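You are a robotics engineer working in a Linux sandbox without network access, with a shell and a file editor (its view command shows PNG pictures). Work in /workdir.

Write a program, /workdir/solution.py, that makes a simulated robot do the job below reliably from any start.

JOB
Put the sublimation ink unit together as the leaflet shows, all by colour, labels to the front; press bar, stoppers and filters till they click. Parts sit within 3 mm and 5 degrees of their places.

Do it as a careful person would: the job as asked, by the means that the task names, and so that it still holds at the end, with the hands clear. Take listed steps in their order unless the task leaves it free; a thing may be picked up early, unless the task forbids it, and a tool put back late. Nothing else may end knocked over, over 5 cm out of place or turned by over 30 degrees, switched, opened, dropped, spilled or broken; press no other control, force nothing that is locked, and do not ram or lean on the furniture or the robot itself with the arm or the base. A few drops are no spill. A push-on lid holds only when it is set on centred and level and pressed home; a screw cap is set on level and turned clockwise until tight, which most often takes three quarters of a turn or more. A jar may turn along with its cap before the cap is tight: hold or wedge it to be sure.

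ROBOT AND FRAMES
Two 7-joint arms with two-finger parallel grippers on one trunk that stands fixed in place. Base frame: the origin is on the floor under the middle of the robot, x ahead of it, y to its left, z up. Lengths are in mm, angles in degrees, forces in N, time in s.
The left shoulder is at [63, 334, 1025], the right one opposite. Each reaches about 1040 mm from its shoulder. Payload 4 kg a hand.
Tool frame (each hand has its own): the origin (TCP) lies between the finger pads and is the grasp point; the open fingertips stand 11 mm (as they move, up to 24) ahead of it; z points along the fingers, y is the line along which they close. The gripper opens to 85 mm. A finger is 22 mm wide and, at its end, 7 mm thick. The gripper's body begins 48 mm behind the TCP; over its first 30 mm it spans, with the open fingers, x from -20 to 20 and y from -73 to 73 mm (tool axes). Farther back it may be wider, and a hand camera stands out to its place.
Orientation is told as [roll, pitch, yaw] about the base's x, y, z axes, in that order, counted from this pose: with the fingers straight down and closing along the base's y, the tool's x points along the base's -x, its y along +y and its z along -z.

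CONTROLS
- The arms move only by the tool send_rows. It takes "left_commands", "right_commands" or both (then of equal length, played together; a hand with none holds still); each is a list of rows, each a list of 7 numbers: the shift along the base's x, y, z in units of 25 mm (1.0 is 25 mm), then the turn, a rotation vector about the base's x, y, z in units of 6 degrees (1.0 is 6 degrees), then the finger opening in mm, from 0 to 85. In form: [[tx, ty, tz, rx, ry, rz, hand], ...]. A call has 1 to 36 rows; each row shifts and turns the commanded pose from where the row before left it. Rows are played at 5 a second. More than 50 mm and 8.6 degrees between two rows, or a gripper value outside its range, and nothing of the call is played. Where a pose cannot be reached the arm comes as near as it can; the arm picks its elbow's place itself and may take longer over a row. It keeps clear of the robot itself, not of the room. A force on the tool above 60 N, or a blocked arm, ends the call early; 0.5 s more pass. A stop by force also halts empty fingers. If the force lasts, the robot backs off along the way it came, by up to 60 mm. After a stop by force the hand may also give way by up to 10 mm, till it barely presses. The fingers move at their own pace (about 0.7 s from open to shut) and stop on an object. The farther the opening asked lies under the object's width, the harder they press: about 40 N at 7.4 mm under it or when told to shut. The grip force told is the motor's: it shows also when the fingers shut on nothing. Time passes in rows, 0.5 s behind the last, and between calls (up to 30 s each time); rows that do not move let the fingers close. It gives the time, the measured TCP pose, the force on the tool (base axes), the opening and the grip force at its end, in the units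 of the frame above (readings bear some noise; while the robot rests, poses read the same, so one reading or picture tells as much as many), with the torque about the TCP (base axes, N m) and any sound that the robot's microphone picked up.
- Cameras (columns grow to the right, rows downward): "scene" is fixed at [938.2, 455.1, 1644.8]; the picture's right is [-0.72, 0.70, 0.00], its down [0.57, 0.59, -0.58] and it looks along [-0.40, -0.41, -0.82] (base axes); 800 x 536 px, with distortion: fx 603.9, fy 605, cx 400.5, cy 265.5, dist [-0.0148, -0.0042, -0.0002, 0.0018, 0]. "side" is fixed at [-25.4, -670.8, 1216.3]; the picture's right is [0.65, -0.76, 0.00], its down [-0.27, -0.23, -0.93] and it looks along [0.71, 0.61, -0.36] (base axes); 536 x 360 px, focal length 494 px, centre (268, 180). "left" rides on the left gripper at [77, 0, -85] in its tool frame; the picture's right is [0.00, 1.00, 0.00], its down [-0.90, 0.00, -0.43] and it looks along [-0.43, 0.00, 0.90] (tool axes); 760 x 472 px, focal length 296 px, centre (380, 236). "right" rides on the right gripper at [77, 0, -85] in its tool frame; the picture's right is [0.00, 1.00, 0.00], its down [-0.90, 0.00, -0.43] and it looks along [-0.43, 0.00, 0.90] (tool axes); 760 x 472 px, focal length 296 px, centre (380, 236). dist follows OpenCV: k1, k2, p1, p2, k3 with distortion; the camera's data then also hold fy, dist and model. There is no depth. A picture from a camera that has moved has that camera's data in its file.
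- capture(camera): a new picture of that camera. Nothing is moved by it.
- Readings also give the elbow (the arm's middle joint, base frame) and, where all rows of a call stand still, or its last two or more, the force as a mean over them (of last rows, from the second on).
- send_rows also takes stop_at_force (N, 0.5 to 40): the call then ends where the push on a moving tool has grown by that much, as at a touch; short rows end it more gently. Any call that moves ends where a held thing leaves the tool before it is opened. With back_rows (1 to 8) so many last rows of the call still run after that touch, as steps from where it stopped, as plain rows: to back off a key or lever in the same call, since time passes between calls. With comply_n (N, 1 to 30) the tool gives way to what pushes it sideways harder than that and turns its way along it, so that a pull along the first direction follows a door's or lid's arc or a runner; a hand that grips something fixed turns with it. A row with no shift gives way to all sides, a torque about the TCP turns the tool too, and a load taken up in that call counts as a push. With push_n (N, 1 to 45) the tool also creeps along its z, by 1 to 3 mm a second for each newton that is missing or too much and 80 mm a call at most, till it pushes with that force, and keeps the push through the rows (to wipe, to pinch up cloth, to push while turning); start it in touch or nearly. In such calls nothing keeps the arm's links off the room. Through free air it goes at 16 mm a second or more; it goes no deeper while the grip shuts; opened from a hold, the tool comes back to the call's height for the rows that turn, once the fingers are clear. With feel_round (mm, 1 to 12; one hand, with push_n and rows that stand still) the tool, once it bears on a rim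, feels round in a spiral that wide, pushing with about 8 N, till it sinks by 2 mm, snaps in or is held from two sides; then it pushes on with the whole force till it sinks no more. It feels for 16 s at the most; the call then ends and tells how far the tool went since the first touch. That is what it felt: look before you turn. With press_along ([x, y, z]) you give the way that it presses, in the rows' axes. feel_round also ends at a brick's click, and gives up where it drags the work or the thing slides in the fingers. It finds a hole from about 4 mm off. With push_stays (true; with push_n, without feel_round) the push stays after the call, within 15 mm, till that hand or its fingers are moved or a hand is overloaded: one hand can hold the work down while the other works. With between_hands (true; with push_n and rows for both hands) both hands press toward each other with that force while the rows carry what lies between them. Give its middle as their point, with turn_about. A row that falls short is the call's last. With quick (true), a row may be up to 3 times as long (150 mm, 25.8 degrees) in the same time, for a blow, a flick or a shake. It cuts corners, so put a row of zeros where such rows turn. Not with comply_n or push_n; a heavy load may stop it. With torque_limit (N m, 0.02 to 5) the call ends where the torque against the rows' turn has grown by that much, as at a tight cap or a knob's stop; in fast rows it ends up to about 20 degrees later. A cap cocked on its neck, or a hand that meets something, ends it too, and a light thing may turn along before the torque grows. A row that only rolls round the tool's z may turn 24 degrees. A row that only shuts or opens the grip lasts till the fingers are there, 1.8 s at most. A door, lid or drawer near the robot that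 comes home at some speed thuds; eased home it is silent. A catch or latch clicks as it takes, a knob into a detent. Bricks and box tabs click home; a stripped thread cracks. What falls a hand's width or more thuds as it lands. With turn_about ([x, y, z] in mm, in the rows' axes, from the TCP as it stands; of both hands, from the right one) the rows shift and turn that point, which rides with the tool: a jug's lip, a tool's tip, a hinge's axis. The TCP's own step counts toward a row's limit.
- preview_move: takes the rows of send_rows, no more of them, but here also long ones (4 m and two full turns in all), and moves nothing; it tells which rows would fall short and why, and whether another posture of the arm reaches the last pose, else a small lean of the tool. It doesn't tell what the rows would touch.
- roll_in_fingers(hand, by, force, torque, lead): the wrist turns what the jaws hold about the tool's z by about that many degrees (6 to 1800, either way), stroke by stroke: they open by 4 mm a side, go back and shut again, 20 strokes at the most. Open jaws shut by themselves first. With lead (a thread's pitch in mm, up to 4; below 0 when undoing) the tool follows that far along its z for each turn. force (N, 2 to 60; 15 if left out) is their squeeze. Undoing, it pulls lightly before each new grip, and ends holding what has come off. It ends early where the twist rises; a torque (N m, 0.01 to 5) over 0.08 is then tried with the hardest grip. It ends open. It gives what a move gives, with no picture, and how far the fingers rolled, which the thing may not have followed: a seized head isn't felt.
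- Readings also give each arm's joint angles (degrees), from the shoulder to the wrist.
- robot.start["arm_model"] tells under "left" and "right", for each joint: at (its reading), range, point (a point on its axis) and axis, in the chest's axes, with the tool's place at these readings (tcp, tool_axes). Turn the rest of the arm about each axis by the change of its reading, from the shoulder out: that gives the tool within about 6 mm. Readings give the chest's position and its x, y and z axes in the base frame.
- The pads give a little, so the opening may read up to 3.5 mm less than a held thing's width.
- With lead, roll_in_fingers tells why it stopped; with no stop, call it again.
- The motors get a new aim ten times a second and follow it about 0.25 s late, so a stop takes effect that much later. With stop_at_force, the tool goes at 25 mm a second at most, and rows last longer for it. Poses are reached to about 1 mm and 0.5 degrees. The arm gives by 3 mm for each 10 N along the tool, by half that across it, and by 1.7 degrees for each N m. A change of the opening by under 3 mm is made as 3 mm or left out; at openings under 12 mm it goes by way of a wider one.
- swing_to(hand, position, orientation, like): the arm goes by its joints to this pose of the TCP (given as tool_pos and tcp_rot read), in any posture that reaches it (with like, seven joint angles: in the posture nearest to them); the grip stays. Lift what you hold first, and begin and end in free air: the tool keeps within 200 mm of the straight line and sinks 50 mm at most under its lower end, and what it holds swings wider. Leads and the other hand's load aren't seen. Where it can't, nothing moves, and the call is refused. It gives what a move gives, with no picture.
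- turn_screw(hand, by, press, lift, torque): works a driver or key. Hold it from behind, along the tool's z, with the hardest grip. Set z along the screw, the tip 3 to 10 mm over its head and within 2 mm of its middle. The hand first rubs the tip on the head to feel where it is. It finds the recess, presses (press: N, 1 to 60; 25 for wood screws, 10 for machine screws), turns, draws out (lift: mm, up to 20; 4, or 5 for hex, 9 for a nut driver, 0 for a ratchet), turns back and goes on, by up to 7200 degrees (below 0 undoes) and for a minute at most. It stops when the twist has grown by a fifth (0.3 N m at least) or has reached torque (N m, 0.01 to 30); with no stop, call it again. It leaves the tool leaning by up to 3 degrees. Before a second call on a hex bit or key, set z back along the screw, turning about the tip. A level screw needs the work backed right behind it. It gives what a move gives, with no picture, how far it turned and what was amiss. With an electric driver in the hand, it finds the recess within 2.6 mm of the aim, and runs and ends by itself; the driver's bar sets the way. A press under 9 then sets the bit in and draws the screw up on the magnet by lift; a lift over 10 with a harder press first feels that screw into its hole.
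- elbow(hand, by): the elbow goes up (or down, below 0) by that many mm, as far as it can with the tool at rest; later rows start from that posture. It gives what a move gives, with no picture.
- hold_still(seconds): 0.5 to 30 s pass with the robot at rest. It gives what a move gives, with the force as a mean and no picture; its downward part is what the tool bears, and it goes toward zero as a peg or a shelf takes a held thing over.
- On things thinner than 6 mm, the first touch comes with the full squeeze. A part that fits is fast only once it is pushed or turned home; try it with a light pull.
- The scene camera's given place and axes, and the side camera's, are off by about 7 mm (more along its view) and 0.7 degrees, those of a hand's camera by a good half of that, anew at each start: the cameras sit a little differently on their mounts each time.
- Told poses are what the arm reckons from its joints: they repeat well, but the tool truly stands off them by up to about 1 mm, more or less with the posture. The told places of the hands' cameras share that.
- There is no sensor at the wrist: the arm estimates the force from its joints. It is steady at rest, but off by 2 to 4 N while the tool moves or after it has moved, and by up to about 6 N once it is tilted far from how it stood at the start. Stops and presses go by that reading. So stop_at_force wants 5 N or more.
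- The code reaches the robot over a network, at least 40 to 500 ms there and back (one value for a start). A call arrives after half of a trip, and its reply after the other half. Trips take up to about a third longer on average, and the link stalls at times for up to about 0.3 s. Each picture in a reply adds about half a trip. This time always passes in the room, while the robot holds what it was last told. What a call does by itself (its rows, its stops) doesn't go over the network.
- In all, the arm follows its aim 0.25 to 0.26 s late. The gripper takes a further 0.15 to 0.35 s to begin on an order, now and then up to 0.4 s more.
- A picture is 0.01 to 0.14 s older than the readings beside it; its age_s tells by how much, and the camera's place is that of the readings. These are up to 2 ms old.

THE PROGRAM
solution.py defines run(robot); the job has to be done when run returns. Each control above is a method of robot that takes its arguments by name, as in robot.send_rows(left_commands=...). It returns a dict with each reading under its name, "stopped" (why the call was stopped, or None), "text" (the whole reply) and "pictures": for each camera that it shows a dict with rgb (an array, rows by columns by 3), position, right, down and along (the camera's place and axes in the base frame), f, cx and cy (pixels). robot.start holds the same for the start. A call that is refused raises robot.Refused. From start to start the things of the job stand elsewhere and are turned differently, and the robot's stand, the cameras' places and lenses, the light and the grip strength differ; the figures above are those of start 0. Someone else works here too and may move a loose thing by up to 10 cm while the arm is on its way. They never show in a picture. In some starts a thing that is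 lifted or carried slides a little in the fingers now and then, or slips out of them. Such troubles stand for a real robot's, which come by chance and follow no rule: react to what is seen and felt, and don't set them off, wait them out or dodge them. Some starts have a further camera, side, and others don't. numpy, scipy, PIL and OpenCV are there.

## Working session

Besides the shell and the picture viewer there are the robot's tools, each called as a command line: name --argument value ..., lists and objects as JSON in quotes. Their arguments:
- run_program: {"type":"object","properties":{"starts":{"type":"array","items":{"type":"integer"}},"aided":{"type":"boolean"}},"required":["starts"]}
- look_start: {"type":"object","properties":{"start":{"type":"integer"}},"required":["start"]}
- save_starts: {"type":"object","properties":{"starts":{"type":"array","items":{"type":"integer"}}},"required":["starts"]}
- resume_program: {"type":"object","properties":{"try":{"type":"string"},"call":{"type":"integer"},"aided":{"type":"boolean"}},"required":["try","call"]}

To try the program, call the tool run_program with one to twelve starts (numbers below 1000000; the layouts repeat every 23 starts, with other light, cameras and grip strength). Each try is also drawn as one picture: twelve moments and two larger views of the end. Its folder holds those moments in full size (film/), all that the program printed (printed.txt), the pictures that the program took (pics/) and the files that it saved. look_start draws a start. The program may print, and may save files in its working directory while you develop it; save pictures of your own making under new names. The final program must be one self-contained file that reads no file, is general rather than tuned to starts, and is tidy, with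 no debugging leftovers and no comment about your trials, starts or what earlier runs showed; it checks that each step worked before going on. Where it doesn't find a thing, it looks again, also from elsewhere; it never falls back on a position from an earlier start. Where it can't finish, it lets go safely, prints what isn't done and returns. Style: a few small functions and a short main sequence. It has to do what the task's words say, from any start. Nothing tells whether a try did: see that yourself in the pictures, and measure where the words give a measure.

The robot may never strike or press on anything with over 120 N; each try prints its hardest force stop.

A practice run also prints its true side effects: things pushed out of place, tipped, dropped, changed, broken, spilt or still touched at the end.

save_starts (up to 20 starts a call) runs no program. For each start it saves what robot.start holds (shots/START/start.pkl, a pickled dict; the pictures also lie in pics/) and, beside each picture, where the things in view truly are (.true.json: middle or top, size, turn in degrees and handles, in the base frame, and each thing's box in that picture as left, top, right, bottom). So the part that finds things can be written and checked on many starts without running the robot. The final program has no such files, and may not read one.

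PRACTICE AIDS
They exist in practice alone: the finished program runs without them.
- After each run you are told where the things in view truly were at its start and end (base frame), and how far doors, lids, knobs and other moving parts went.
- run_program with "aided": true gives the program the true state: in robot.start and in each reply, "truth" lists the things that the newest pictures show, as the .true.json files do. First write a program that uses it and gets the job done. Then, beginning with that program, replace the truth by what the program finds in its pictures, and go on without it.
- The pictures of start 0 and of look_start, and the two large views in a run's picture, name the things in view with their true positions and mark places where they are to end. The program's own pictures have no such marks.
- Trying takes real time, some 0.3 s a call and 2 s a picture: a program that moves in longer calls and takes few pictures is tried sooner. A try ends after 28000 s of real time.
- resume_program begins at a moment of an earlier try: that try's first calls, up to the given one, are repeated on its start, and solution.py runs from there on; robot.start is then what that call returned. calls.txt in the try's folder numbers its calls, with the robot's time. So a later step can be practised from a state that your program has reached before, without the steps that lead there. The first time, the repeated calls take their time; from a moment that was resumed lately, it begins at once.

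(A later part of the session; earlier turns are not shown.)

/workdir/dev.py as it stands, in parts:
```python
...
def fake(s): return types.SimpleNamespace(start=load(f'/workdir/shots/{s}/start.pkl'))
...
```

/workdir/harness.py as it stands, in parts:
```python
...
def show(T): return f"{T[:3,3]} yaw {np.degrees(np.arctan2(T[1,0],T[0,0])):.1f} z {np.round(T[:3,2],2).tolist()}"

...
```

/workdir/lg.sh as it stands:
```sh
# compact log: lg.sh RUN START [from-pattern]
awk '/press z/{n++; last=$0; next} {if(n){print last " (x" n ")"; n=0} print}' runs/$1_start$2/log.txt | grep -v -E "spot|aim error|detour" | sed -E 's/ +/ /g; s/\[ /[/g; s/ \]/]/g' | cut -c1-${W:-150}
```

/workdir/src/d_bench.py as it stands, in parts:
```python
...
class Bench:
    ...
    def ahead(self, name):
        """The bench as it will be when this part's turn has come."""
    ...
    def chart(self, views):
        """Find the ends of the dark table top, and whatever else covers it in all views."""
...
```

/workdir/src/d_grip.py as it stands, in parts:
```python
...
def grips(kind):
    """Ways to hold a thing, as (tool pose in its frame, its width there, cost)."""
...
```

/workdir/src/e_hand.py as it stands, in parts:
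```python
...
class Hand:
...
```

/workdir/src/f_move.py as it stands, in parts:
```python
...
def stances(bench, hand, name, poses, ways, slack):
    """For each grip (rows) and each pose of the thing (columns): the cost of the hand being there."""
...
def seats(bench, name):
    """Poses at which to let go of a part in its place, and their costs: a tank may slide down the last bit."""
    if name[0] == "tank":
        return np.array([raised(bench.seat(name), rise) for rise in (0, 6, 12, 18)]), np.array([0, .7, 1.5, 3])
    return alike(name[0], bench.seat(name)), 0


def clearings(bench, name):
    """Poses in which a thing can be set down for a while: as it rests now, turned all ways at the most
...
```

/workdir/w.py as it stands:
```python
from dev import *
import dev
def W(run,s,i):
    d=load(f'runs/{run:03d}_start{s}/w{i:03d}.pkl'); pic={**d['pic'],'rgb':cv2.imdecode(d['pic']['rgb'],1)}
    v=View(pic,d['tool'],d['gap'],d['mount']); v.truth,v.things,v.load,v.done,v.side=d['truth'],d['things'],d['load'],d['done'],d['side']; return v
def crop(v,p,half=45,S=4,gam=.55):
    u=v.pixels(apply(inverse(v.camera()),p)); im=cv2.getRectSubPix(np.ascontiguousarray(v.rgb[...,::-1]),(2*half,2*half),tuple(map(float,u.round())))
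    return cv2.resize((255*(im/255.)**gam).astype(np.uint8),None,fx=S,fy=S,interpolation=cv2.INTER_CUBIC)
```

run_program --starts '[46,47,49,53]' --aided true

```text
start 46: the program ran to its end; ended at 880 s after 531 calls; force stops 0; side effects: ink bar is still touched; picture: runs/017_start46/film.png
truly, at the start (base frame, mm): ink tank holder middle [696.0, 151.0, 808.0], turned -88.0 degrees; cyan ink tank middle [592.0, 320.0, 804.0], turned -112.0 degrees; magenta ink tank middle [787.0, 259.0, 804.0], turned 152.0 degrees; yellow ink tank middle [679.0, 344.0, 804.0], turned -78.0 degrees; black ink tank middle [621.0, 433.0, 804.0], turned 3.0 degrees; retaining bar middle [530.0, 231.0, 766.0], turned 89.0 degrees; cyan fill stopper middle [516.0, -41.0, 767.0], turned -27.0 degrees; magenta fill stopper middle [707.0, -65.0, 767.0], turned -127.0 degrees; yellow fill stopper middle [621.0, 145.0, 767.0], turned -179.0 degrees; black fill stopper middle [729.0, -25.0, 767.0], turned 136.0 degrees; cyan air filter middle [658.0, -50.0, 768.0], turned 55.0 degrees; magenta air filter middle [566.0, 171.0, 768.0], turned -153.0 degrees; yellow air filter middle [605.0, 105.0, 768.0], turned 8.0 degrees; black air filter middle [506.0, 93.0, 768.0], turned 27.0 degrees; plug block middle [580.0, -5.0, 766.0], turned -90.0 degrees; leaflet middle [693.0, -335.0, 893.0], turned -104.0 degrees
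truly, at the end (base frame, mm): ink tank holder middle [696.0, 151.0, 808.0], turned -88.0 degrees; cyan ink tank middle [692.0, 246.0, 811.0], turned -88.0 degrees; magenta ink tank middle [693.0, 204.0, 811.0], turned -88.0 degrees; yellow ink tank middle [695.0, 162.0, 811.0], turned -88.0 degrees; black ink tank middle [696.0, 120.0, 811.0], turned -88.0 degrees; retaining bar middle [304.0, 325.0, 1195.0], turned 90.0 degrees; cyan fill stopper middle [516.0, -41.0, 767.0], turned -27.0 degrees; magenta fill stopper middle [707.0, -65.0, 767.0], turned -127.0 degrees; yellow fill stopper middle [621.0, 145.0, 767.0], turned -179.0 degrees; black fill stopper middle [729.0, -25.0, 767.0], turned 136.0 degrees; cyan air filter middle [658.0, -50.0, 768.0], turned 55.0 degrees; magenta air filter middle [566.0, 171.0, 768.0], turned -153.0 degrees; yellow air filter middle [605.0, 105.0, 768.0], turned 8.0 degrees; black air filter middle [506.0, 93.0, 768.0], turned 27.0 degrees; plug block middle [580.0, -5.0, 766.0], turned -90.0 degrees; lint roller middle [822.0, -40.0, 786.0], turned -86.0 degrees
truly, parts that move: sticky roll turns from 0 (shut) to 360 (open) degrees: 0 at the start, 0 to 0 on the way, 0 at the end
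bar: the holder is not where it was
bar: the holder is not where it was
bar: there is no place to set it down
bar: the holder is not where it was
bar: there is no place to set it down
withdraw: there is no place to set it down
withdraw: there is no place to set it down
withdraw: there is no place to set it down
Not done: bar, magenta stopper, yellow stopper, cyan stopper, black stopper, magenta filter, yellow filter, cyan filter, black filter

start 47: the program ran to its end; ended at 2012 s after 1228 calls; force stops 0; side effects: none; picture: runs/017_start47/film.png
truly, at the start (base frame, mm): ink tank holder middle [691.0, 38.0, 808.0], turned -90.0 degrees; cyan ink tank middle [585.0, 225.0, 804.0], turned -86.0 degrees; magenta ink tank middle [738.0, 364.0, 804.0], turned -138.0 degrees; yellow ink tank middle [742.0, 257.0, 804.0], turned -81.0 degrees; black ink tank middle [595.0, 327.0, 804.0], turned 96.0 degrees; retaining bar middle [575.0, 108.0, 779.0], turned -62.0 degrees; cyan fill stopper middle [715.0, -152.0, 767.0], turned -28.0 degrees; magenta fill stopper middle [579.0, -20.0, 775.0], turned -89.0 degrees; yellow fill stopper middle [532.0, -167.0, 767.0], turned 11.0 degrees; black fill stopper middle [673.0, -150.0, 767.0], turned 40.0 degrees; cyan air filter middle [519.0, -68.0, 768.0], turned 50.0 degrees; magenta air filter middle [752.0, -84.0, 768.0], turned 117.0 degrees; yellow air filter middle [521.0, -17.0, 768.0], turned -72.0 degrees; black air filter middle [623.0, -103.0, 780.0], turned -89.0 degrees; plug block middle [601.0, -83.0, 766.0], turned -89.0 degrees; leaflet middle [693.0, -435.0, 893.0], turned -104.0 degrees
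truly, at the end (base frame, mm): ink tank holder middle [691.0, 38.0, 808.0], turned -90.0 degrees; cyan ink tank middle [690.0, 134.0, 811.0], turned -90.0 degrees; magenta ink tank middle [691.0, 90.0, 811.0], turned -90.0 degrees; yellow ink tank middle [690.0, 48.0, 811.0], turned -90.0 degrees; black ink tank middle [690.0, 6.0, 811.0], turned -90.0 degrees; retaining bar middle [690.0, 70.0, 866.0], turned -90.0 degrees; cyan fill stopper middle [674.0, 134.0, 858.0], turned 177.0 degrees; magenta fill stopper middle [675.0, 90.0, 858.0], turned -104.0 degrees; yellow fill stopper middle [674.0, 48.0, 858.0], turned -177.0 degrees; black fill stopper middle [674.0, 6.0, 858.0], turned -178.0 degrees; cyan air filter middle [519.0, -68.0, 768.0], turned 50.0 degrees; magenta air filter middle [707.0, 90.0, 863.0], turned 107.0 degrees; yellow air filter middle [581.0, 130.0, 768.0], turned 149.0 degrees; black air filter middle [623.0, -103.0, 780.0], turned -89.0 degrees; window sash middle [342.0, 593.0, 1545.0], turned to 0.0 degrees (shut 0.0, open 80.0)
truly, parts that move: window sash turns from 0 (shut) to 80 (open) degrees: 0 at the start, 0 to 0 on the way, 0 at the end; sticky roll turns from 0 (shut) to 360 (open) degrees: 0 at the start, 0 to 0 on the way, 0 at the end
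magenta filter: the fingers met something
yellow filter: it could not be turned the right way
yellow filter: it could not be turned the right way
yellow filter: it could not be turned the right way
yellow filter: it could not be turned the right way
yellow filter: it could not be turned the right way
Not done: yellow filter, cyan filter, black filter

start 49: the program ran to its end; ended at 1667 s after 940 calls; force stops 0; side effects: none; picture: runs/017_start49/film.png
truly, at the start (base frame, mm): ink tank holder middle [783.0, 89.0, 808.0], turned 91.0 degrees; cyan ink tank middle [584.0, 73.0, 804.0], turned 52.0 degrees; magenta ink tank middle [605.0, 437.0, 804.0], turned 119.0 degrees; yellow ink tank middle [698.0, 245.0, 804.0], turned -76.0 degrees; black ink tank middle [806.0, 339.0, 804.0], turned 24.0 degrees; retaining bar middle [568.0, 251.0, 766.0], turned -89.0 degrees; cyan fill stopper middle [724.0, -78.0, 767.0], turned -75.0 degrees; magenta fill stopper middle [645.0, 222.0, 767.0], turned 76.0 degrees; yellow fill stopper middle [691.0, 177.0, 767.0], turned -19.0 degrees; black fill stopper middle [670.0, 130.0, 767.0], turned -91.0 degrees; cyan air filter middle [562.0, -56.0, 768.0], turned 172.0 degrees; magenta air filter middle [704.0, -7.0, 768.0], turned 161.0 degrees; yellow air filter middle [697.0, 80.0, 768.0], turned -111.0 degrees; black air filter middle [627.0, 168.0, 768.0], turned -167.0 degrees; plug block middle [630.0, -55.0, 766.0], turned -90.0 degrees
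truly, at the end (base frame, mm): ink tank holder middle [783.0, 89.0, 808.0], turned 91.0 degrees; cyan ink tank middle [786.0, -6.0, 811.0], turned 90.0 degrees; magenta ink tank middle [785.0, 36.0, 811.0], turned 91.0 degrees; yellow ink tank middle [785.0, 78.0, 811.0], turned 91.0 degrees; black ink tank middle [784.0, 119.0, 811.0], turned 91.0 degrees; retaining bar middle [785.0, 57.0, 866.0], turned 91.0 degrees; cyan fill stopper middle [724.0, -78.0, 767.0], turned -75.0 degrees; magenta fill stopper middle [619.0, 347.0, 767.0], turned 177.0 degrees; yellow fill stopper middle [691.0, 177.0, 767.0], turned -19.0 degrees; black fill stopper middle [670.0, 130.0, 767.0], turned -91.0 degrees; cyan air filter middle [562.0, -56.0, 768.0], turned 172.0 degrees; magenta air filter middle [704.0, -7.0, 768.0], turned 161.0 degrees; yellow air filter middle [697.0, 80.0, 768.0], turned -111.0 degrees; black air filter middle [627.0, 168.0, 768.0], turned -167.0 degrees
truly, parts that move: sticky roll turns from 0 (shut) to 360 (open) degrees: 0 at the start, 0 to 0 on the way, 0 at the end
magenta stopper: it could not be turned the right way
magenta stopper: it could not be turned the right way
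magenta stopper: it could not be turned the right way
magenta stopper: it could not be turned the right way
magenta stopper: it could not be turned the right way
Not done: magenta stopper, yellow stopper, cyan stopper, black stopper, magenta filter, yellow filter, cyan filter, black filter

start 53: the program ran to its end; ended at 1873 s after 1120 calls; force stops 0; side effects: none; picture: runs/017_start53/film.png
truly, at the start (base frame, mm): ink tank holder middle [691.0, 88.0, 808.0], turned -90.0 degrees; cyan ink tank middle [604.0, 309.0, 804.0], turned -91.0 degrees; magenta ink tank middle [706.0, 410.0, 804.0], turned 7.0 degrees; yellow ink tank middle [686.0, 285.0, 804.0], turned 14.0 degrees; black ink tank middle [775.0, 185.0, 804.0], turned 124.0 degrees; retaining bar middle [580.0, 156.0, 779.0], turned -66.0 degrees; cyan fill stopper middle [744.0, -79.0, 767.0], turned -80.0 degrees; magenta fill stopper middle [551.0, 308.0, 767.0], turned 155.0 degrees; yellow fill stopper middle [516.0, -113.0, 767.0], turned 66.0 degrees; black fill stopper middle [559.0, -34.0, 775.0], turned -90.0 degrees; cyan air filter middle [520.0, -166.0, 768.0], turned -29.0 degrees; magenta air filter middle [652.0, -90.0, 768.0], turned -54.0 degrees; yellow air filter middle [699.0, -87.0, 768.0], turned 3.0 degrees; black air filter middle [514.0, -68.0, 768.0], turned 105.0 degrees; plug block middle [580.0, -55.0, 766.0], turned -90.0 degrees; leaflet middle [693.0, -385.0, 893.0], turned -104.0 degrees
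truly, at the end (base frame, mm): ink tank holder middle [691.0, 88.0, 808.0], turned -90.0 degrees; cyan ink tank middle [691.0, 182.0, 811.0], turned -90.0 degrees; magenta ink tank middle [690.0, 142.0, 811.0], turned -90.0 degrees; yellow ink tank middle [690.0, 99.0, 811.0], turned -90.0 degrees; black ink tank middle [691.0, 57.0, 811.0], turned -90.0 degrees; retaining bar middle [690.0, 120.0, 866.0], turned -90.0 degrees; cyan fill stopper middle [675.0, 182.0, 858.0], turned -156.0 degrees; magenta fill stopper middle [674.0, 142.0, 858.0], turned 141.0 degrees; yellow fill stopper middle [674.0, 99.0, 858.0], turned 169.0 degrees; black fill stopper middle [675.0, 57.0, 858.0], turned 14.0 degrees; cyan air filter middle [520.0, -166.0, 768.0], turned -29.0 degrees; magenta air filter middle [580.0, 130.0, 768.0], turned 24.0 degrees; yellow air filter middle [699.0, -87.0, 768.0], turned 3.0 degrees; black air filter middle [514.0, -68.0, 768.0], turned 105.0 degrees
truly, parts that move: sticky roll turns from 0 (shut) to 360 (open) degrees: 0 at the start, 0 to 0 on the way, 0 at the end
magenta filter: it could not be turned the right way
magenta filter: it could not be turned the right way
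magenta filter: it could not be turned the right way
magenta filter: it could not be turned the right way
magenta filter: it could not be turned the right way
Not done: magenta filter, yellow filter, cyan filter, black filter
```

```bash
cd /workdir; for s in 46 47 49 53; do echo "=== $s"; W=130 sh lg.sh 017 $s | grep -v -E "inspect .* tank|(hold|sighting) .*tank.* \| 0\.[5-9]|sighting holder \| 0\.[5-9]|tank plan|sunk to -" | head -90; done
```

```text
=== 46
 REFUSED it found no way there; nothing moved [-9.6 52.3 -1. 37.6 -12.9 104.9 -43.4] [20.5 62. 0. 18.7 19.2 106.3 71.5]
 sunk to 0.1 [0. 0.4 1.8]
 w46 inspect bar | 0.81 err [0.8 -0.6 -0.2] 0.1 | 0.68 (6 0) | 0.61 (19 99)
bar plan left cost 2.7 22 12 lean 90 tilt 90 final t 386
 w47 sighting bar | 0.80 err [0.4 -0.5 -1.1] 0.0 moved [-0.4 0.1 -0.9] 0.1
 w48 hold bar | 0.72 err [-0.3 -0.3 -1.2] 1.2 moved [-0.8 0.3 -2.2] 1.2
 w48 sighting holder | 0.00 err [0.1 0.4 0.] 0.4 moved [0. 0. 0.] 0.0
TROUBLE bar the holder is not where it was
bar plan left cost 1.1 22.1 0 lean 89 tilt 89 final t 509
 w62 hold bar | 0.75 err [-0.7 0.5 -0.5] 0.6 moved [0.1 0.3 0.6] 0.5
 w62 sighting holder | 0.00 err [-0.9 1.6 0.] 0.5 moved [0. 0. 0.] 0.0
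TROUBLE bar the holder is not where it was
TROUBLE bar there is no place to set it down
bar plan left cost 1.1 22.1 0 lean 88 tilt 88 final t 743
 w90 hold bar | 0.69 err [-0.1 0.1 -0.6] 0.3 moved [-0. -0. -2.] 0.2
 w90 sighting holder | 0.00 err [-0.7 1.1 0.] 0.5 moved [0. 0. 0.] 0.0
TROUBLE bar the holder is not where it was
TROUBLE bar there is no place to set it down
TROUBLE there is no place to set it down
TROUBLE there is no place to set it down
TROUBLE there is no place to set it down
=== 47
 sunk to 1.3 [-3. 2.7 4.3]
 w46 inspect bar | 0.84 err [-0.7 -0.3 0.] 0.0 | 0.84 (1 0)
bar plan right cost 1.8 22 12 lean 65 tilt 65 final t 375
 w47 sighting bar | 0.70 err [-2.2 1.6 0.1] 0.1 moved [-1.5 1.9 0.1] 0.1
 w48 hold bar | 0.75 err [-2.6 0.3 2.] 0.6 moved [-1.3 -0.8 0.3] 0.5
 w49 hold bar | 0.71 err [-2.6 1.3 2.4] 0.3 moved [-0.1 0.5 0.1] 0.1
 sunk to 1.6 [0.2 -3.3 2.4]
 press z -1.5 aim -25.1 [-10.8 -8.8 26.8] snap (x9)
 w52 inspect magenta stopper | 0.60 err [-1.1 0.7 0.] 0.0
magenta stopper plan left cost 4.7 14 12 lean 0 tilt 0 final t 447
 w53 sighting magenta stopper | 0.76 err [0.3 -0.1 -0.4] 0.0 moved [1.4 -0.8 -0.4] 0.0
 w54 hold magenta stopper | 0.49 err [-0.2 0.2 -0.1] 1.5 moved [-0. -0.2 0.9] 1.6
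 w55 hold magenta stopper | 0.39 err [0.5 -0.8 1.5] 5.0 moved [0.9 -0.5 1.2] 4.7
 sunk to 4.0 [-3.2 2.7 8.7]
 press z -1.7 aim -17.5 [-6.3 3.8 21.3] snap (x5)
 w58 inspect yellow stopper | 0.45 err [-1.6 0. -0.] 0.3 | 0.25 (6 89) | 0.14 (4 81)
yellow stopper plan left cost 3.8 14 12 lean 90 tilt 90 final t 512
 w59 sighting yellow stopper | 0.57 err [-0.2 -0.9 0.3] 0.3 moved [1.4 -0.9 0.3] 0.0
 w60 hold yellow stopper | 0.30 err [-1.6 -0. -1.6] 5.6 moved [-1. -0.3 -1.6] 5.7
 w61 hold yellow stopper | 0.43 err [-1.7 -0.9 -1.5] 4.8 moved [-0.1 -0.5 -0.1] 1.2
 press z -3.7 aim -20.6 [-0.3 -0.7 24.] snap (x8)
 w64 inspect cyan stopper | 0.58 err [-1.9 1.1 0.] 0.2 | 0.35 (9 180) | 0.29 (7 94)
cyan stopper plan right cost 5.0 14 12 lean 90 tilt 90 final t 598
 w65 sighting cyan stopper | 0.66 err [-2.8 1.6 0.1] 0.2 moved [-1. 0.5 0.1] 0.5
 w66 hold cyan stopper | 0.55 err [-1.5 0.9 1.7] 5.8 moved [-1.5 -1. -2.6] 6.0
 w67 hold cyan stopper | 0.56 err [-1.1 1.4 1.8] 5.1 moved [0.2 -0.1 0.4] 0.8
 sunk to 2.2 [1. -4.1 4.]
 press z -3.3 aim -23.2 [-3.1 -7.5 21.3] snap (x8)
 w70 inspect black stopper | 0.34 err [-0.9 1. 0.] 0.7 | 0.12 (5 90) | 0.12 (7 88)
black stopper plan right cost 8.7 14 12 lean 100 tilt 10 [581.8 120.3 767.] t 671
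 w71 sighting black stopper | 0.48 err [-1.5 1.4 -0.1] 1.7 moved [-0.6 0.4 -0.1] 1.0
black stopper plan left cost 3.7 14 12 lean 90 tilt 90 final t 708
 w72 sighting black stopper | 0.36 err [0.4 -0.3 0.1] 91.0 moved [1.3 -2.3 0.1] 1.3
 w73 hold black stopper | 0.43 err [-0.9 -1.7 -1.9] 5.1 moved [-1.3 -1. -2.] 6.3
 w74 hold black stopper | 0.58 err [-1.2 -0.9 -2.] 5.5 moved [-0.2 -0.3 -0.1] 1.7
 w74 sighting black tank | 0.46 err [-3.2 -1.1 -0.4] 0.5 moved [-0.5 -0.3 -0.4] 0.0
 sunk to 0.1 [-0.5 -1.1 5.7]
 press z -4.0 aim -21.1 [-2.9 1. 23.5] snap (x8)
 w77 inspect magenta filter | 0.44 err [-1.3 1.2 0.5] 0.7
magenta filter plan right cost 17.4 30 12 lean 90 tilt 45 [585.2 144.1 768.5] t 797
 w78 sighting magenta filter | 0.58 err [-1.2 1.8 0.8] 0.1 moved [0.1 0.6 0.3] 0.6
TROUBLE magenta filter the fingers met something
 w81 inspect magenta filter | 0.46 err [-0.9 1.2 0.5] 0.7
magenta filter plan right cost 17.4 30 12 lean 90 tilt 45 [585.2 144.1 768.5] t 831
 w82 sighting magenta filter | 0.58 err [-1.1 1.9 0.9] 0.5 moved [-0.2 0.7 0.4] 0.2
magenta filter plan left cost 8.4 17 12 lean 35 tilt 35 final t 864
 w83 sighting magenta filter | 0.62 err [-0.7 -1.5 0.2] 90.1 moved [0.3 -2.5 -0.3] 1.9
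 w84 hold magenta filter | 0.54 err [-0.9 -0. -1.1] 1.0 moved [-0.3 0.4 -2.2] 0.5
 w85 hold magenta filter | 0.49 err [-0.3 -0.3 -0.5] 1.3 moved [0.1 -0.3 0.1] 0.3
 sunk to 1.5 [1.8 3.5 5.6]
 press z -1.0 aim -12.5 [0.9 4.5 15.] snap (x4)
 w88 inspect yellow filter | 0.48 err [-0.9 0.7 0.5] 0.0 | 0.14 (4 30)
yellow filter plan left cost 44.9 17 12 lean 80 tilt 10 [658.4 275.1 768.5] t 937
 w89 sighting yellow filter | 0.64 err [0.2 -0.5 -0.4] 0.4 moved [1.1 -1.2 -0.9] 0.5
yellow filter plan left cost 44.9 17 12 lean 80 tilt 10 [578.4 115.1 768.5] t 978
 w90 sighting yellow filter | 0.54 err [-0.1 -0.5 -0.5] 89.8 moved [1.9 0.5 -1.] 0.2
yellow filter plan left cost 44.9 17 12 lean 80 tilt 10 [578.4 115.1 768.5] t 1002
 w91 sighting yellow filter | 0.56 err [-0.2 -0.1 -0.6] 89.7 moved [-0.2 -0.1 -1.1] 0.3
yellow filter plan left cost 44.9 17 12 lean 80 tilt 10 [578.4 115.1 768.5] t 1025
 w92 sighting yellow filter | 0.60 err [-0.6 0.4 -0.6] 90.3 moved [0.4 0.4 -1.1] 0.7
yellow filter plan left cost 44.9 17 12 lean 80 tilt 10 [578.4 115.1 768.5] t 1047
 w93 sighting yellow filter | 0.58 err [-0.9 0. -0.8] 90.0 moved [0.1 0. -1.3] 0.0
TROUBLE yellow filter it could not be turned the right way
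 w96 inspect yellow filter | 0.48 err [-1.2 0.3 0.5] 90.2
yellow filter plan left cost 45.0 17 12 lean 115 tilt 25 [652.5 277. 768.5] t 1089
 w97 sighting yellow filter | 0.63 err [-0.2 -0.3 -0.4] 89.7 moved [0.9 -0.6 -0.9] 0.4
yellow filter plan left cost 45.0 17 12 lean 80 tilt 10 [584.6 115.7 768.5] t 1118
 w98 sighting yellow filter | 0.57 err [0.7 0.1 0.7] 89.1 moved [1.7 0.1 0.2] 0.0
yellow filter plan left cost 44.9 17 12 lean 80 tilt 10 [647.8 281.2 768.5] t 1145
 w99 sighting yellow filter | 0.61 err [-0.7 -0.6 -0.4] 89.6 moved [-0.7 -0.6 -0.9] 0.6
yellow filter plan left cost 44.9 17 12 lean 80 tilt 10 [578.4 115.1 768.5] t 1180
 w100 sighting yellow filter | 0.57 err [-0.2 0.6 -0.4] 90.1 moved [-0.2 -0.4 -0.9] 0.1
yellow filter plan right cost 44.9 17 12 lean 100 tilt 10 [578.4 115.1 768.5] t 1205
 w101 sighting yellow filter | 0.61 err [-2.3 1.8 -0.2] 90.3 moved [-2.3 1.8 -0.7] 0.2
TROUBLE yellow filter it could not be turned the right way
 w120 inspect yellow filter | 0.47 err [-1.1 -0.4 0.5] 89.3
yellow filter plan left cost 44.9 17 12 lean 90 tilt 0 [647.8 281.3 768.5] t 1374
 w121 sighting yellow filter | 0.60 err [-0.5 -0.5 -0.3] 89.5 moved [0.6 -0.1 -0.8] 0.2
yellow filter plan left cost 45.0 17 12 lean 80 tilt 10 [645.4 293.3 768.5] t 1405
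 w122 sighting yellow filter | 0.57 err [0.2 -0.5 -0.3] 90.6 moved [0.2 -0.5 -0.8] 0.3
yellow filter plan left cost 44.9 17 12 lean 90 tilt 0 [648. 299. 768.5] t 1429
 w123 sighting yellow filter | 0.58 err [0.1 0.2 0.] 90.1 moved [0.1 -0.8 -0.5] 0.2
yellow filter plan left cost 44.9 17 12 lean 90 tilt 0 [565.3 127.1 768.5] t 1453
 w124 sighting yellow filter | 0.65 err [-0.5 -0.7 -0.1] 90.3 moved [-0.5 -0.7 -0.6] 0.0
yellow filter plan left cost 44.9 17 12 lean 90 tilt 0 [572.3 117.1 768.5] t 1501
 w125 sighting yellow filter | 0.68 err [-0.4 0. 0.1] 90.1 moved [-0.4 0. -0.4] 0.1
TROUBLE yellow filter it could not be turned the right way
 w128 inspect yellow filter | 0.46 err [-0.2 -0.5 0.5] 90.3
yellow filter plan left cost 45.0 17 12 lean 145 tilt 55 [647.8 281.3 768.5] t 1552
 w129 sighting yellow filter | 0.60 err [-0.2 -1.5 0.6] 90.2 moved [-0.1 -1. 0.1] 0.1
=== 49
 sunk to 0.1 [1.7 -3.7 1.2]
 sunk to 31.8 [1.6 -1.2 0.3]
 sunk to 31.7 [1.2 -0.8 1.2]
 felt to -0.1 [-0. -2.7] stopped in row 2 (left hand): it sank and bears again, or is held from two sides; the commanded pose is n
 w49 inspect bar | 0.85 err [0. -0.4 -0.2] 0.1 | 0.55 (20 99) | 0.55 (20 99)
bar plan left cost 2.5 22 12 lean 80 tilt 80 final t 532
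 w50 sighting bar | 0.83 err [-0.1 -0.8 -0.2] 0.1 moved [-0.1 -0.3 -0.] 0.0
 w51 hold bar | 0.75 err [-1.5 0. -2.] 1.4 moved [-0.7 -0.1 -1.4] 1.3
 w52 hold bar | 0.76 err [-1. -0.5 -0.9] 0.5 moved [-0.3 -0. 0.1] 0.1
 w52 sighting holder | 0.46 err [-0.4 -0.2 -1.] 0.0 moved [-0.6 -0. -1.] 0.1
 sunk to 1.1 [-2. -0.1 8.1]
 press z -1.0 aim -24.6 [-12.1 3.4 30.7] snap (x9)
 w55 inspect magenta stopper | 0.55 err [-0.4 -0. 0.] 0.1 | 0.39 (7 180)
magenta stopper plan left cost 44.5 14 12 lean 90 tilt 0 [614.5 254.2 767.] t 613
 w56 sighting magenta stopper | 0.57 err [-0.1 -0.4 0.4] 1.1 moved [0.3 -0.4 0.4] 1.1
magenta stopper plan left cost 44.5 14 12 lean 90 tilt 0 [614.5 254.2 767.] t 644
 w57 sighting magenta stopper | 0.53 err [0.2 0.3 0.4] 90.4 moved [0.3 0.4 0.4] 0.6
magenta stopper plan left cost 44.5 14 12 lean 90 tilt 0 [614.5 254.2 767.] t 667
 w58 sighting magenta stopper | 0.54 err [-0.3 -0.4 0.5] 90.0 moved [-0.2 0.7 0.5] 0.0
magenta stopper plan left cost 44.5 14 12 lean 90 tilt 0 [614.5 254.2 767.] t 690
 w59 sighting magenta stopper | 0.51 err [-0.6 0.2 0.4] 89.8 moved [0.5 0.3 0.4] 0.2
magenta stopper plan left cost 44.5 14 12 lean 90 tilt 0 [614.5 254.2 767.] t 714
 w60 sighting magenta stopper | 0.53 err [-0.4 -0.1 0.4] 89.5 moved [-0.3 -0.1 0.4] 0.5
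TROUBLE magenta stopper it could not be turned the right way
 w63 inspect magenta stopper | 0.46 err [-0.8 0. 0.] 90.2 | 0.36 (7 90) | 0.22 (7 174)
magenta stopper plan left cost 44.5 14 12 lean 100 tilt 10 [610.2 247.3 767.] t 762
 w64 sighting magenta stopper | 0.53 err [-0.3 -0.1 0.5] 90.3 moved [0.5 -0.1 0.5] 0.2
magenta stopper plan left cost 44.5 14 12 lean 90 tilt 0 [610.2 247.3 767.] t 791
 w65 sighting magenta stopper | 0.54 err [-0.3 -0.3 0.5] 89.9 moved [-0.3 -0.2 0.5] 0.3
magenta stopper plan left cost 44.5 14 12 lean 90 tilt 0 [612.4 239.6 767.] t 816
 w66 sighting magenta stopper | 0.56 err [0.5 -0.4 0.4] 90.3 moved [0.5 -0.3 0.4] 0.1
magenta stopper plan left cost 44.5 14 12 lean 90 tilt 0 [619.7 236.1 767.] t 841
 w67 sighting magenta stopper | 0.51 err [-0.1 -0.7 0.3] 90.3 moved [-0.2 -0.6 0.3] 0.1
magenta stopper plan left cost 44.5 14 12 lean 100 tilt 10 [627.1 239.1 767.] t 866
 w68 sighting magenta stopper | 0.66 err [0. -1.2 0.1] 91.0 moved [0.9 -1.2 0.1] 0.8
TROUBLE magenta stopper it could not be turned the right way
 w87 inspect magenta stopper | 0.48 err [0.3 -0.1 0.] 89.5 | 0.28 (7 91) | 0.15 (5 172)
magenta stopper plan left cost 44.5 14 12 lean 80 tilt 10 [623.6 336.8 767.] t 1067
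 w88 sighting magenta stopper | 0.57 err [0.7 -0.5 0.5] 89.8 moved [0.4 -0.4 0.5] 0.2
magenta stopper plan left cost 44.5 14 12 lean 100 tilt 10 [629.3 242.5 767.] t 1095
 w89 sighting magenta stopper | 0.64 err [0.5 -1.1 0.3] 89.8 moved [-0.5 -0.1 0.3] 0.2
magenta stopper plan left cost 44.5 14 12 lean 100 tilt 10 [629.3 242.5 767.] t 1122
 w90 sighting magenta stopper | 0.61 err [1. -0.7 0.1] 89.7 moved [-0. 0.2 0.1] 0.2
magenta stopper plan left cost 44.5 14 12 lean 80 tilt 10 [628.8 250.6 767.] t 1145
 w91 sighting magenta stopper | 0.56 err [0.4 0. 0.6] 89.5 moved [-0.6 -0. 0.6] 0.1
magenta stopper plan left cost 44.5 14 12 lean 90 tilt 0 [622.5 255.6 767.] t 1173
 w92 sighting magenta stopper | 0.58 err [-0.2 0.3 0.3] 90.6 moved [-0.1 -0.8 0.3] 0.1
TROUBLE magenta stopper it could not be turned the right way
 w95 inspect magenta stopper | 0.54 err [-0.6 -0.2 0.] 90.0 | 0.39 (7 89)
magenta stopper plan left cost 44.5 14 12 lean 90 tilt 0 [614.6 254.3 767.] t 1221
 w96 sighting magenta stopper | 0.58 err [-0.1 -0.4 0.5] 90.2 moved [0.6 -0.2 0.5] 0.2
magenta stopper plan left cost 44.5 14 12 lean 90 tilt 0 [614.6 254.3 767.] t 1251
 w97 sighting magenta stopper | 0.62 err [-0.1 0.2 0.4] 89.6 moved [-0. 0.3 0.4] 0.3
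magenta stopper plan left cost 44.5 14 12 lean 90 tilt 0 [614.6 254.3 767.] t 1284
 w98 sighting magenta stopper | 0.62 err [0. 0.1 0.2] 89.6 moved [0.1 0.2 0.2] 0.3
magenta stopper plan left cost 44.5 14 12 lean 90 tilt 0 [614.6 254.3 767.] t 1307
 w99 sighting magenta stopper | 0.54 err [-0.1 0.3 0.4] 90.0 moved [0. 0.4 0.4] 0.0
magenta stopper plan left cost 44.5 14 12 lean 80 tilt 10 [610.2 247.6 767.] t 1340
 w100 sighting magenta stopper | 0.57 err [0.2 -0.7 0.7] 90.3 moved [0.3 0.3 0.7] 0.3
TROUBLE magenta stopper it could not be turned the right way
 w119 inspect magenta stopper | 0.50 err [-1. -0.1 0.] 90.5 | 0.32 (6 89) | 0.29 (3 3)
magenta stopper plan left cost 44.5 14 12 lean 90 tilt 0 [612.4 239.7 767.] t 1521
 w120 sighting magenta stopper | 0.56 err [-0.6 -0. 0.5] 90.2 moved [0.5 0. 0.5] 0.3
magenta stopper plan left cost 44.5 14 12 lean 80 tilt 10 [612.4 239.7 767.] t 1550
 w121 sighting magenta stopper | 0.50 err [0.4 -0.3 0.6] 90.2 moved [0.3 -0.2 0.6] 0.3
magenta stopper plan left cost 44.5 14 12 lean 90 tilt 0 [619.6 236.1 767.] t 1574
 w122 sighting magenta stopper | 0.51 err [0. -0.2 0.6] 89.7 moved [-0. -0.2 0.6] 0.2
magenta stopper plan left cost 44.5 14 12 lean 80 tilt 10 [627.1 239.1 767.] t 1600
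 w123 sighting magenta stopper | 0.59 err [-0.4 -0.3 0.3] 90.6 moved [0.5 -0.3 0.3] 1.1
magenta stopper plan left cost 44.5 14 12 lean 100 tilt 10 [619.6 336.1 767.] t 1626
 w124 sighting magenta stopper | 0.54 err [0.1 -0.9 0.5] 90.7 moved [-0. -0.9 0.5] 0.2
TROUBLE magenta stopper it could not be turned the right way
=== 53
 w47 inspect bar | 0.86 err [-0.9 0.1 0.] 0.1 | 0.86 (1 0) | 0.47 (19 99)
bar plan right cost 1.7 22 12 lean 65 tilt 65 final t 404
 w48 sighting bar | 0.73 err [-0.6 -0.1 -0.5] 0.2 moved [0.4 -0.2 -0.5] 0.1
 w49 hold bar | 0.76 err [-0.7 -0.8 -0.4] 0.5 moved [-0.9 -0.6 0.1] 0.2
 w50 hold bar | 0.68 err [-0.9 -0.2 0.3] 0.5 moved [-0.1 -0.2 0.2] 0.3
 sunk to 7.2 [0.9 -3.4 -2.6]
 sunk to 1.8 [-0.2 -6.1 3.7]
 press z -1.9 aim -25.3 [-9.2 -11.3 26.9] snap (x9)
 w53 inspect magenta stopper | 0.31 err [-0.7 1.1 0.] 0.1 | 0.19 (6 180) | 0.13 (4 90)
magenta stopper plan left cost 4.0 14 12 lean 90 tilt 90 final t 490
 w54 sighting magenta stopper | 0.55 err [-0.5 1. 0.4] 0.4 moved [0.1 -0.1 0.4] 0.3
 w55 hold magenta stopper | 0.40 err [-0.5 0.2 -1.8] 1.9 moved [-0.4 0.3 -1.] 1.9
 w56 hold magenta stopper | 0.46 err [-0.6 -0.1 -1.3] 0.1 moved [-0.8 -0.8 -0.4] 2.0
 sunk to 0.2 [3.2 -1. 4.4]
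 press z -4.2 aim -18.7 [-0.7 -1.2 22.3] snap (x7)
 w59 inspect yellow stopper | 0.45 err [-0.2 0. 0.] 0.0 | 0.32 (7 180) | 0.20 (6 102)
yellow stopper plan right cost 4.1 14 12 lean 90 tilt 90 final t 567
 w60 sighting yellow stopper | 0.64 err [-2.5 0.6 0.1] 0.3 moved [-2.3 0.6 0.1] 0.3
 w61 hold yellow stopper | 0.44 err [0.8 -0.1 0.3] 0.2 moved [-0.3 -0.6 -0.4] 0.9
 w62 hold yellow stopper | 0.33 err [0.1 -0.4 -0.5] 0.4 moved [-0.6 0.2 -0.7] 0.7
 w62 sighting yellow tank | 0.47 err [-1.5 -1.1 0.7] 0.3 moved [-0.1 -0.1 0.7] 0.3
 sunk to 0.2 [1.6 -1.7 4.2]
 press z -2.1 aim -18.7 [-2. -4.1 21.] snap (x7)
 w64 inspect cyan stopper | 0.43 err [-0.6 0.5 -0.] 0.2 | 0.32 (5 89) | 0.29 (7 178)
cyan stopper plan left cost 8.2 14 12 lean 65 tilt 65 final t 630
 w65 sighting cyan stopper | 0.58 err [0.2 0.6 0.9] 0.3 moved [0.9 0.1 0.9] 0.1
 w66 hold cyan stopper | 0.57 err [1.1 -0.5 -0.9] 0.6 moved [0.2 -1. -0.8] 0.7
 w67 hold cyan stopper | 0.61 err [0.6 -0.1 -0.2] 0.5 moved [-0.7 0.8 0.2] 0.4
 sunk to 1.5 [-0.6 -0.2 6.]
 press z -3.3 aim -17.5 [-6.2 -0.9 24.6] snap (x6)
 w70 inspect black stopper | 0.58 err [-0.7 -0.1 0.] 0.0
black stopper plan left cost 4.7 14 12 lean 0 tilt 0 final t 708
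 w71 sighting black stopper | 0.81 err [-0. -0.2 -0.6] 0.0 moved [0.6 -0.1 -0.6] 0.0
 w72 hold black stopper | 0.44 err [-0.8 0.3 -1.7] 4.2 moved [-1.1 -0.2 0.] 2.1
 w73 hold black stopper | 0.38 err [-0.8 0.3 -1.4] 1.7 moved [0. 0.6 0.1] 1.1
 sunk to 0.5 [-0.5 -1.2 3.5]
 press z -1.8 aim -19.0 [-7.2 3.1 22.1] snap (x7)
 w76 inspect magenta filter | 0.49 err [-1. -0.2 0.5] 0.2
magenta filter plan right cost 45.5 17 12 lean 90 tilt 0 [576.8 115.3 768.5] t 780
 w77 sighting magenta filter | 0.55 err [-1.3 2.2 -0.] 0.9 moved [-0.3 2.4 -0.5] 0.6
magenta filter plan left cost 44.9 17 12 lean 100 tilt 10 [576.8 115.3 768.5] t 814
 w78 sighting magenta filter | 0.60 err [-1.1 0.4 1.2] 90.0 moved [-2.1 -1.6 0.7] 0.2
magenta filter plan left cost 44.9 17 12 lean 100 tilt 10 [576.8 115.3 768.5] t 851
 w79 sighting magenta filter | 0.59 err [-0.2 -0.3 0.1] 90.4 moved [-0.2 -0.3 -0.4] 0.4
magenta filter plan left cost 44.9 17 12 lean 100 tilt 10 [576.8 115.3 768.5] t 874
 w80 sighting magenta filter | 0.61 err [-0.2 0.4 -0.3] 89.8 moved [-1.2 0.4 -0.8] 0.1
magenta filter plan left cost 44.9 17 12 lean 100 tilt 10 [576.8 115.3 768.5] t 898
 w81 sighting magenta filter | 0.61 err [-0.5 0.7 -0.3] 90.1 moved [-1.5 0.7 -0.8] 0.3
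TROUBLE magenta filter it could not be turned the right way
 w84 inspect magenta filter | 0.39 err [-0.2 0.6 0.5] 89.8
magenta filter plan left cost 44.9 17 12 lean 90 tilt 0 [651.1 279.9 768.5] t 944
 w85 sighting magenta filter | 0.62 err [0.1 0.7 -0.5] 89.5 moved [0.3 0.2 -1.] 0.3
magenta filter plan left cost 44.9 17 12 lean 80 tilt 10 [571.1 117.9 768.5] t 974
 w86 sighting magenta filter | 0.60 err [0. -0.1 0.3] 89.9 moved [0. -0.1 -0.2] 0.1
magenta filter plan left cost 44.9 17 12 lean 90 tilt 0 [571.1 117.9 768.5] t 1008
 w87 sighting magenta filter | 0.66 err [-0.4 0.3 0.] 90.0 moved [-0.4 0.3 -0.5] 0.2
magenta filter plan left cost 44.9 17 12 lean 90 tilt 0 [571.1 117.9 768.5] t 1032
 w88 sighting magenta filter | 0.64 err [-0.1 -0.5 0.1] 89.8 moved [-0.1 -0.5 -0.4] 0.0
magenta filter plan right cost 44.9 17 12 lean 100 tilt 10 [571.1 117.9 768.5] t 1054
 w89 sighting magenta filter | 0.54 err [-0.1 1.2 0.3] 89.5 moved [0.9 1.2 -0.2] 0.3
TROUBLE magenta filter it could not be turned the right way
 w108 inspect magenta filter | 0.42 err [-0.4 0.9 0.5] 89.9 | 0.16 (2 101)
magenta filter plan left cost 44.9 17 12 lean 100 tilt 10 [583.1 115.3 768.5] t 1233
 w109 sighting magenta filter | 0.58 err [-0.2 0.8 0.1] 89.8 moved [0.2 -0.1 -0.4] 0.1
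magenta filter plan left cost 44.9 17 12 lean 90 tilt 0 [651.2 279.9 768.5] t 1265
 w110 sighting magenta filter | 0.63 err [-0.3 0.8 -0.1] 90.2 moved [0.7 -0.2 -0.6] 0.3
magenta filter plan left cost 44.9 17 12 lean 90 tilt 0 [583.1 115.3 768.5] t 1302
 w111 sighting magenta filter | 0.56 err [0.3 0.8 -0.1] 90.0 moved [0.3 -0.2 -0.6] 0.1
magenta filter plan left cost 44.9 17 12 lean 90 tilt 0 [583.1 115.3 768.5] t 1337
 w112 sighting magenta filter | 0.61 err [-0.9 -0.2 -0.1] 89.8 moved [-0.9 -1.2 -0.6] 0.1
magenta filter plan left cost 44.9 17 12 lean 100 tilt 10 [648.9 302.1 768.5] t 1359
 w113 sighting magenta filter | 0.66 err [-0. 0.6 -0.] 90.3 moved [-1. -1.4 -0.5] 0.4
TROUBLE magenta filter it could not be turned the right way
 w116 inspect magenta filter | 0.35 err [-0.6 0.5 0.5] 90.5
magenta filter plan left cost 44.9 17 12 lean 90 tilt 0 [660.1 307. 768.5] t 1425
 w117 sighting magenta filter | 0.66 err [-0.7 0.6 -0.1] 90.3 moved [-0.1 0.1 -0.6] 0.2
magenta filter plan left cost 44.9 17 12 lean 90 tilt 0 [580.1 145. 768.5] t 1460
 w118 sighting magenta filter | 0.64 err [-0.4 0.5 -0.3] 89.8 moved [-0.4 -0.5 -0.8] 0.2
magenta filter plan left cost 44.9 17 12 lean 90 tilt 0 [580.1 145. 768.5] t 1483
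 w119 sighting magenta filter | 0.65 err [-0.7 0.4 0.2] 89.9 moved [-0.7 0.4 -0.3] 0.3
magenta filter plan right cost 45.0 17 12 lean 80 tilt 10 [586.2 143.7 768.5] t 1506
 w120 sighting magenta filter | 0.57 err [0.4 2.5 0.3] 89.9 moved [-0.6 1.5 -0.2] 0.4
magenta filter plan right cost 44.9 17 12 lean 90 tilt 0 [580.1 145. 768.5] t 1544
 w121 sighting magenta filter | 0.60 err [-0.4 1.5 -0.] 90.2 moved [-0.4 -0.5 -0.5] 0.6
TROUBLE magenta filter it could not be turned the right way
 w140 inspect magenta filter | 0.43 err [-0.1 0.6 0.5] 90.6
magenta filter plan left cost 45.0 17 12 lean 65 tilt 25 [674.3 296.5 768.5] t 1712
 w141 sighting magenta filter | 0.58 err [-0.2 0.4 0.9] 90.6 moved [-0.1 -0.1 0.4] 0.0
magenta filter plan left cost 45.0 17 12 lean 80 tilt 10 [586.2 143.7 768.5] t 1746
 w142 sighting magenta filter | 0.60 err [-0.3 0.3 0.2] 90.4 moved [-0.3 -0.7 -0.3] 0.2
```

```bash
cd /workdir; export OMP_NUM_THREADS=1 OPENBLAS_NUM_THREADS=1; cat p2.py; cat p1.py; ls shots; cat >> w.py <<'E'
def bench_at(run,s,i):
    r=fake(s%23); b=Bench([Hand(r,side) for side in('left','right')]); v=W(run,s,i); b.things=dict(v.things); b.done=list(v.done)
    vs=[W(run,s,k) for k in range(8)]; mounts={}
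    for k in range(8,16): u=W(run,s,k); mounts[u.side]=u.mount
    for u in vs: u.mount=mounts[u.side]
    t=b.things; b.things=dict(W(run,s,17).things); b.chart(vs); b.things=t
    return b
E
cat > k5.py <<'E'
from w import *
for s,i,name in ((47,89,('filter','yellow')),(53,78,('filter','magenta')),(49,56,('stopper','magenta'))):
    b=bench_at(17,s,i); ways=grips(name[0]); later=b.ahead(name); targets,extra=seats(later,name)
    lean=np.array([round(np.degrees(np.arccos(-g[2,2]))) for g,_,_ in ways])
    print(s,name,'wall',b.wall,'front',b.front,'block',show(b.things[BLOCK]))
    rests=clearings(b,name)
    for h in b.hands:
        pl=stances(later,h,name,targets,ways,1).min(1)
        print(' place',h.side,{int(l):round(float(pl[lean==l].min()),1) for l in sorted(set(lean)) if np.isfinite(pl[lean==l].min())})
        for r in rests:
            if r[0][2,2]>.9:
                st=stances(b,h,name,r,ways,12).min(1); print('  hole',r[0][:2,3].round(),{int(l):round(float(st[lean==l].min()),1) for l in sorted(set(lean)) if np.isfinite(st[lean==l].min())})
        st=stances(b,h,name,np.concatenate([r for r in rests if r[0][2,2]<.9]),ways,12).min(1); print('  lying',{int(l):round(float(st[lean==l].min()),1) for l in sorted(set(lean)) if np.isfinite(st[lean==l].min())})
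E
python k5.py
```

```text
exec(open('p1.py').read().split("for s in eval")[0])
def setup(s,upto):
    r=fake(s); hands=[Hand(r,k) for k in('left','right')]; b=Bench(hands); T=start_truth(s); L=T.pop(('leaflet',None),None)
    b.things={n:nice(n,p) for n,p in T.items()}
    by=T[BLOCK][1,3]; b.wall=round((by+5)/50)*50+582; b.front=round((T[BLOCK][0,3]-80)/50)*50
    if L is not None:
        c=np.dstack([GRID,np.full(GRID.shape[:2],TABLE+10)]).reshape(-1,3); b.clutter=[(TABLE+275,outside(SHAPES['leaflet'],apply(inverse(L),c))[:,0].reshape(GRID.shape[:2]))]
    for n in ORDER[:ORDER.index(upto)]: b.things[n]=b.seat(n)
    return b
if __name__=='__main__':
 for s,n in [(0,('stopper','black')),(5,('stopper','magenta')),(7,('stopper','cyan')),(0,('filter','magenta')),(1,('filter','yellow'))]:
    b=setup(s,n); ways=grips(n[0]); print(s,n,show(b.things[n]))
    for h in b.hands:
        pk=stances(b,h,n,alike(n[0],b.things[n]),ways,12).min(1); pl=stances(b,h,n,seats(b,n)[0],ways,1).min(1)
        print(h.side,'pick',[(round(tilt(g)),round(c)) for (g,_,_),c in zip(ways,pk) if c<1e3]); print('   place',[(round(tilt(g)),round(c)) for (g,_,_),c in zip(ways,pl) if c<1e3])
        print('   both',[(round(tilt(g)),round(c)) for (g,_,_),c in zip(ways,pl+pk) if c<1e3])
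from dev import *
import dev
def tilt(T): return np.degrees(np.arccos(-T[2,2]))
ORDER=[("tank",c) for c in COLOURS]+[BAR]+[(k,c) for k in PLUGS for c in ('magenta','yellow','cyan','black')]
def nice(n,p):
    # truth pose in the form that find gives
    if n[0] in PLUGS and p[2,2]<.95:
        h={'stopper':7,'filter':8.5}[n[0]] if abs(p[2,2])<.2 else 2.1
        return frame([p[0,3],p[1,3],TABLE+h],Z*np.degrees(np.arctan2(p[1,2],p[0,2])))@frame(turn=Y*(90 if h>3 else 62))
    if n[0] in PLUGS: return frame([p[0,3],p[1,3],TABLE+5])
    return p
dev.log=lambda *a: None
for s in eval(sys.argv[1]):
    r=fake(s); hands=[Hand(r,k) for k in('left','right')]; b=Bench(hands); T=start_truth(s); L=T.pop(('leaflet',None),None)
    b.things={n:nice(n,p) for n,p in T.items()}
    by=T[BLOCK][1,3]; b.wall=round((by+5)/50)*50+582; b.front=round((T[BLOCK][0,3]-80)/50)*50
    if L is not None:
        c=np.dstack([GRID,np.full(GRID.shape[:2],TABLE+10)]).reshape(-1,3); b.clutter=[(TABLE+275,outside(SHAPES['leaflet'],apply(inverse(L),c))[:,0].reshape(GRID.shape[:2]))]
    out=[]; t0=time.time()
    for n in ORDER:
        o=(n[1] or ' ')[0]+n[0][0]
        for k in range(4):
            try: p=plan_move(b,n,0)
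            except Trouble as e: o+=' NONE'; break
            o+=' %s%.0f/%.0f>%.0f'%(p.hand.side[0].upper(),p.cost,tilt(p.pick@p.grip),tilt(p.target@p.grip))+'e'*(n[0] in PLUGS and p.width>18)+'n'*(p.slack<10)
            if p.final: break
            b.things[n]=nice(n,p.target)
        b.things[n]=b.seat(n); out+=[o]*int(k>0 or 'NONE' in o or p.cost>9)
    print(s,'%.0fs'%(time.time()-t0),'|'.join(out),flush=True)
0
1
10
11
12
13
14
15
16
17
18
19
2
20
21
22
3
4
5
6
7
8
9
47 ('filter', 'yellow') wall 484 front 500 block [602.  -80.9 760. ] yaw -89.1 z [0.0, 0.0, 1.0]
 place left {0: 3.6, 20: 1.4, 35: 1.4, 50: 4.3}
  hole [622. -18.] {0: 1.3, 20: 1.3, 35: 1.3, 50: 1.3, 65: 1.3}
  hole [ 624. -144.] {20: 1.3, 35: 1.3, 50: 1.3, 65: 1.3}
  lying {35: 0.4, 50: 0.4, 65: 0.4, 80: 0.4, 90: 0.4, 100: 0.4, 115: 0.4, 130: 0.4, 145: 0.4}
 place right {20: 2.0, 35: 3.7, 50: 26.8, 65: 220.0}
  hole [622. -18.] {0: 1.3, 20: 1.3, 35: 1.2, 50: 1.3, 65: 1.3}
  hole [ 624. -144.] {0: 1.3, 20: 1.3, 35: 1.2, 50: 1.3, 65: 1.7}
  lying {35: 0.4, 50: 0.4, 65: 0.4, 80: 0.4, 90: 0.4, 100: 0.4, 115: 0.4, 130: 0.4, 145: 0.4}
53 ('filter', 'magenta') wall 534 front 500 block [580. -55. 760.] yaw -89.9 z [0.0, 0.0, 1.0]
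 place left {0: 1.2, 20: 1.4, 35: 1.7, 50: 3.2}
  hole [601.   8.] {0: 1.3, 20: 1.3, 35: 1.2, 50: 1.3, 65: 1.4}
  hole [601. -76.] {0: 1.3, 20: 1.3, 35: 1.2, 50: 1.2, 65: 1.4}
  lying {35: 0.4, 50: 0.4, 65: 0.4, 80: 0.4, 90: 0.4, 100: 0.4, 115: 0.4, 130: 0.4, 145: 0.4}
 place right {20: 1.5, 35: 1.6, 50: 6.4, 65: 5.4}
  hole [601.   8.] {0: 1.3, 20: 1.3, 35: 1.3, 50: 1.3, 65: 1.4}
  hole [601. -76.] {0: 1.3, 20: 1.3, 35: 1.3, 50: 1.3, 65: 1.4}
  lying {35: 0.4, 50: 0.4, 65: 0.4, 80: 0.4, 90: 0.4, 100: 0.4, 115: 0.4, 130: 0.4, 145: 0.4}
49 ('stopper', 'magenta') wall 532 front 550 block [630.5 -54.9 760. ] yaw -90.3 z [0.0, 0.0, 1.0]
 place left {20: 1.5, 35: 1.6}
  hole [610.   8.] {0: 1.3, 20: 1.3, 35: 1.3, 50: 3.0, 65: 1.3}
  hole [609. -76.] {0: 1.3, 20: 1.3, 35: 1.3, 50: 3.0, 65: 1.3}
  lying {35: 0.4, 50: 0.4, 65: 0.4, 80: 0.4, 90: 0.4, 100: 0.4, 115: 0.4, 130: 0.4, 145: 0.4}
 place right {65: 83.8, 80: 67.5}
  hole [610.   8.] {0: 1.4, 20: 1.3, 35: 1.3, 50: 3.3, 65: 1.4}
  hole [609. -76.] {0: 1.4, 20: 1.3, 35: 1.3, 50: 3.3, 65: 1.4}
  lying {35: 0.4, 50: 0.4, 65: 0.4, 80: 0.4, 90: 0.4, 100: 0.4, 115: 0.4, 130: 0.4, 145: 0.4}
```

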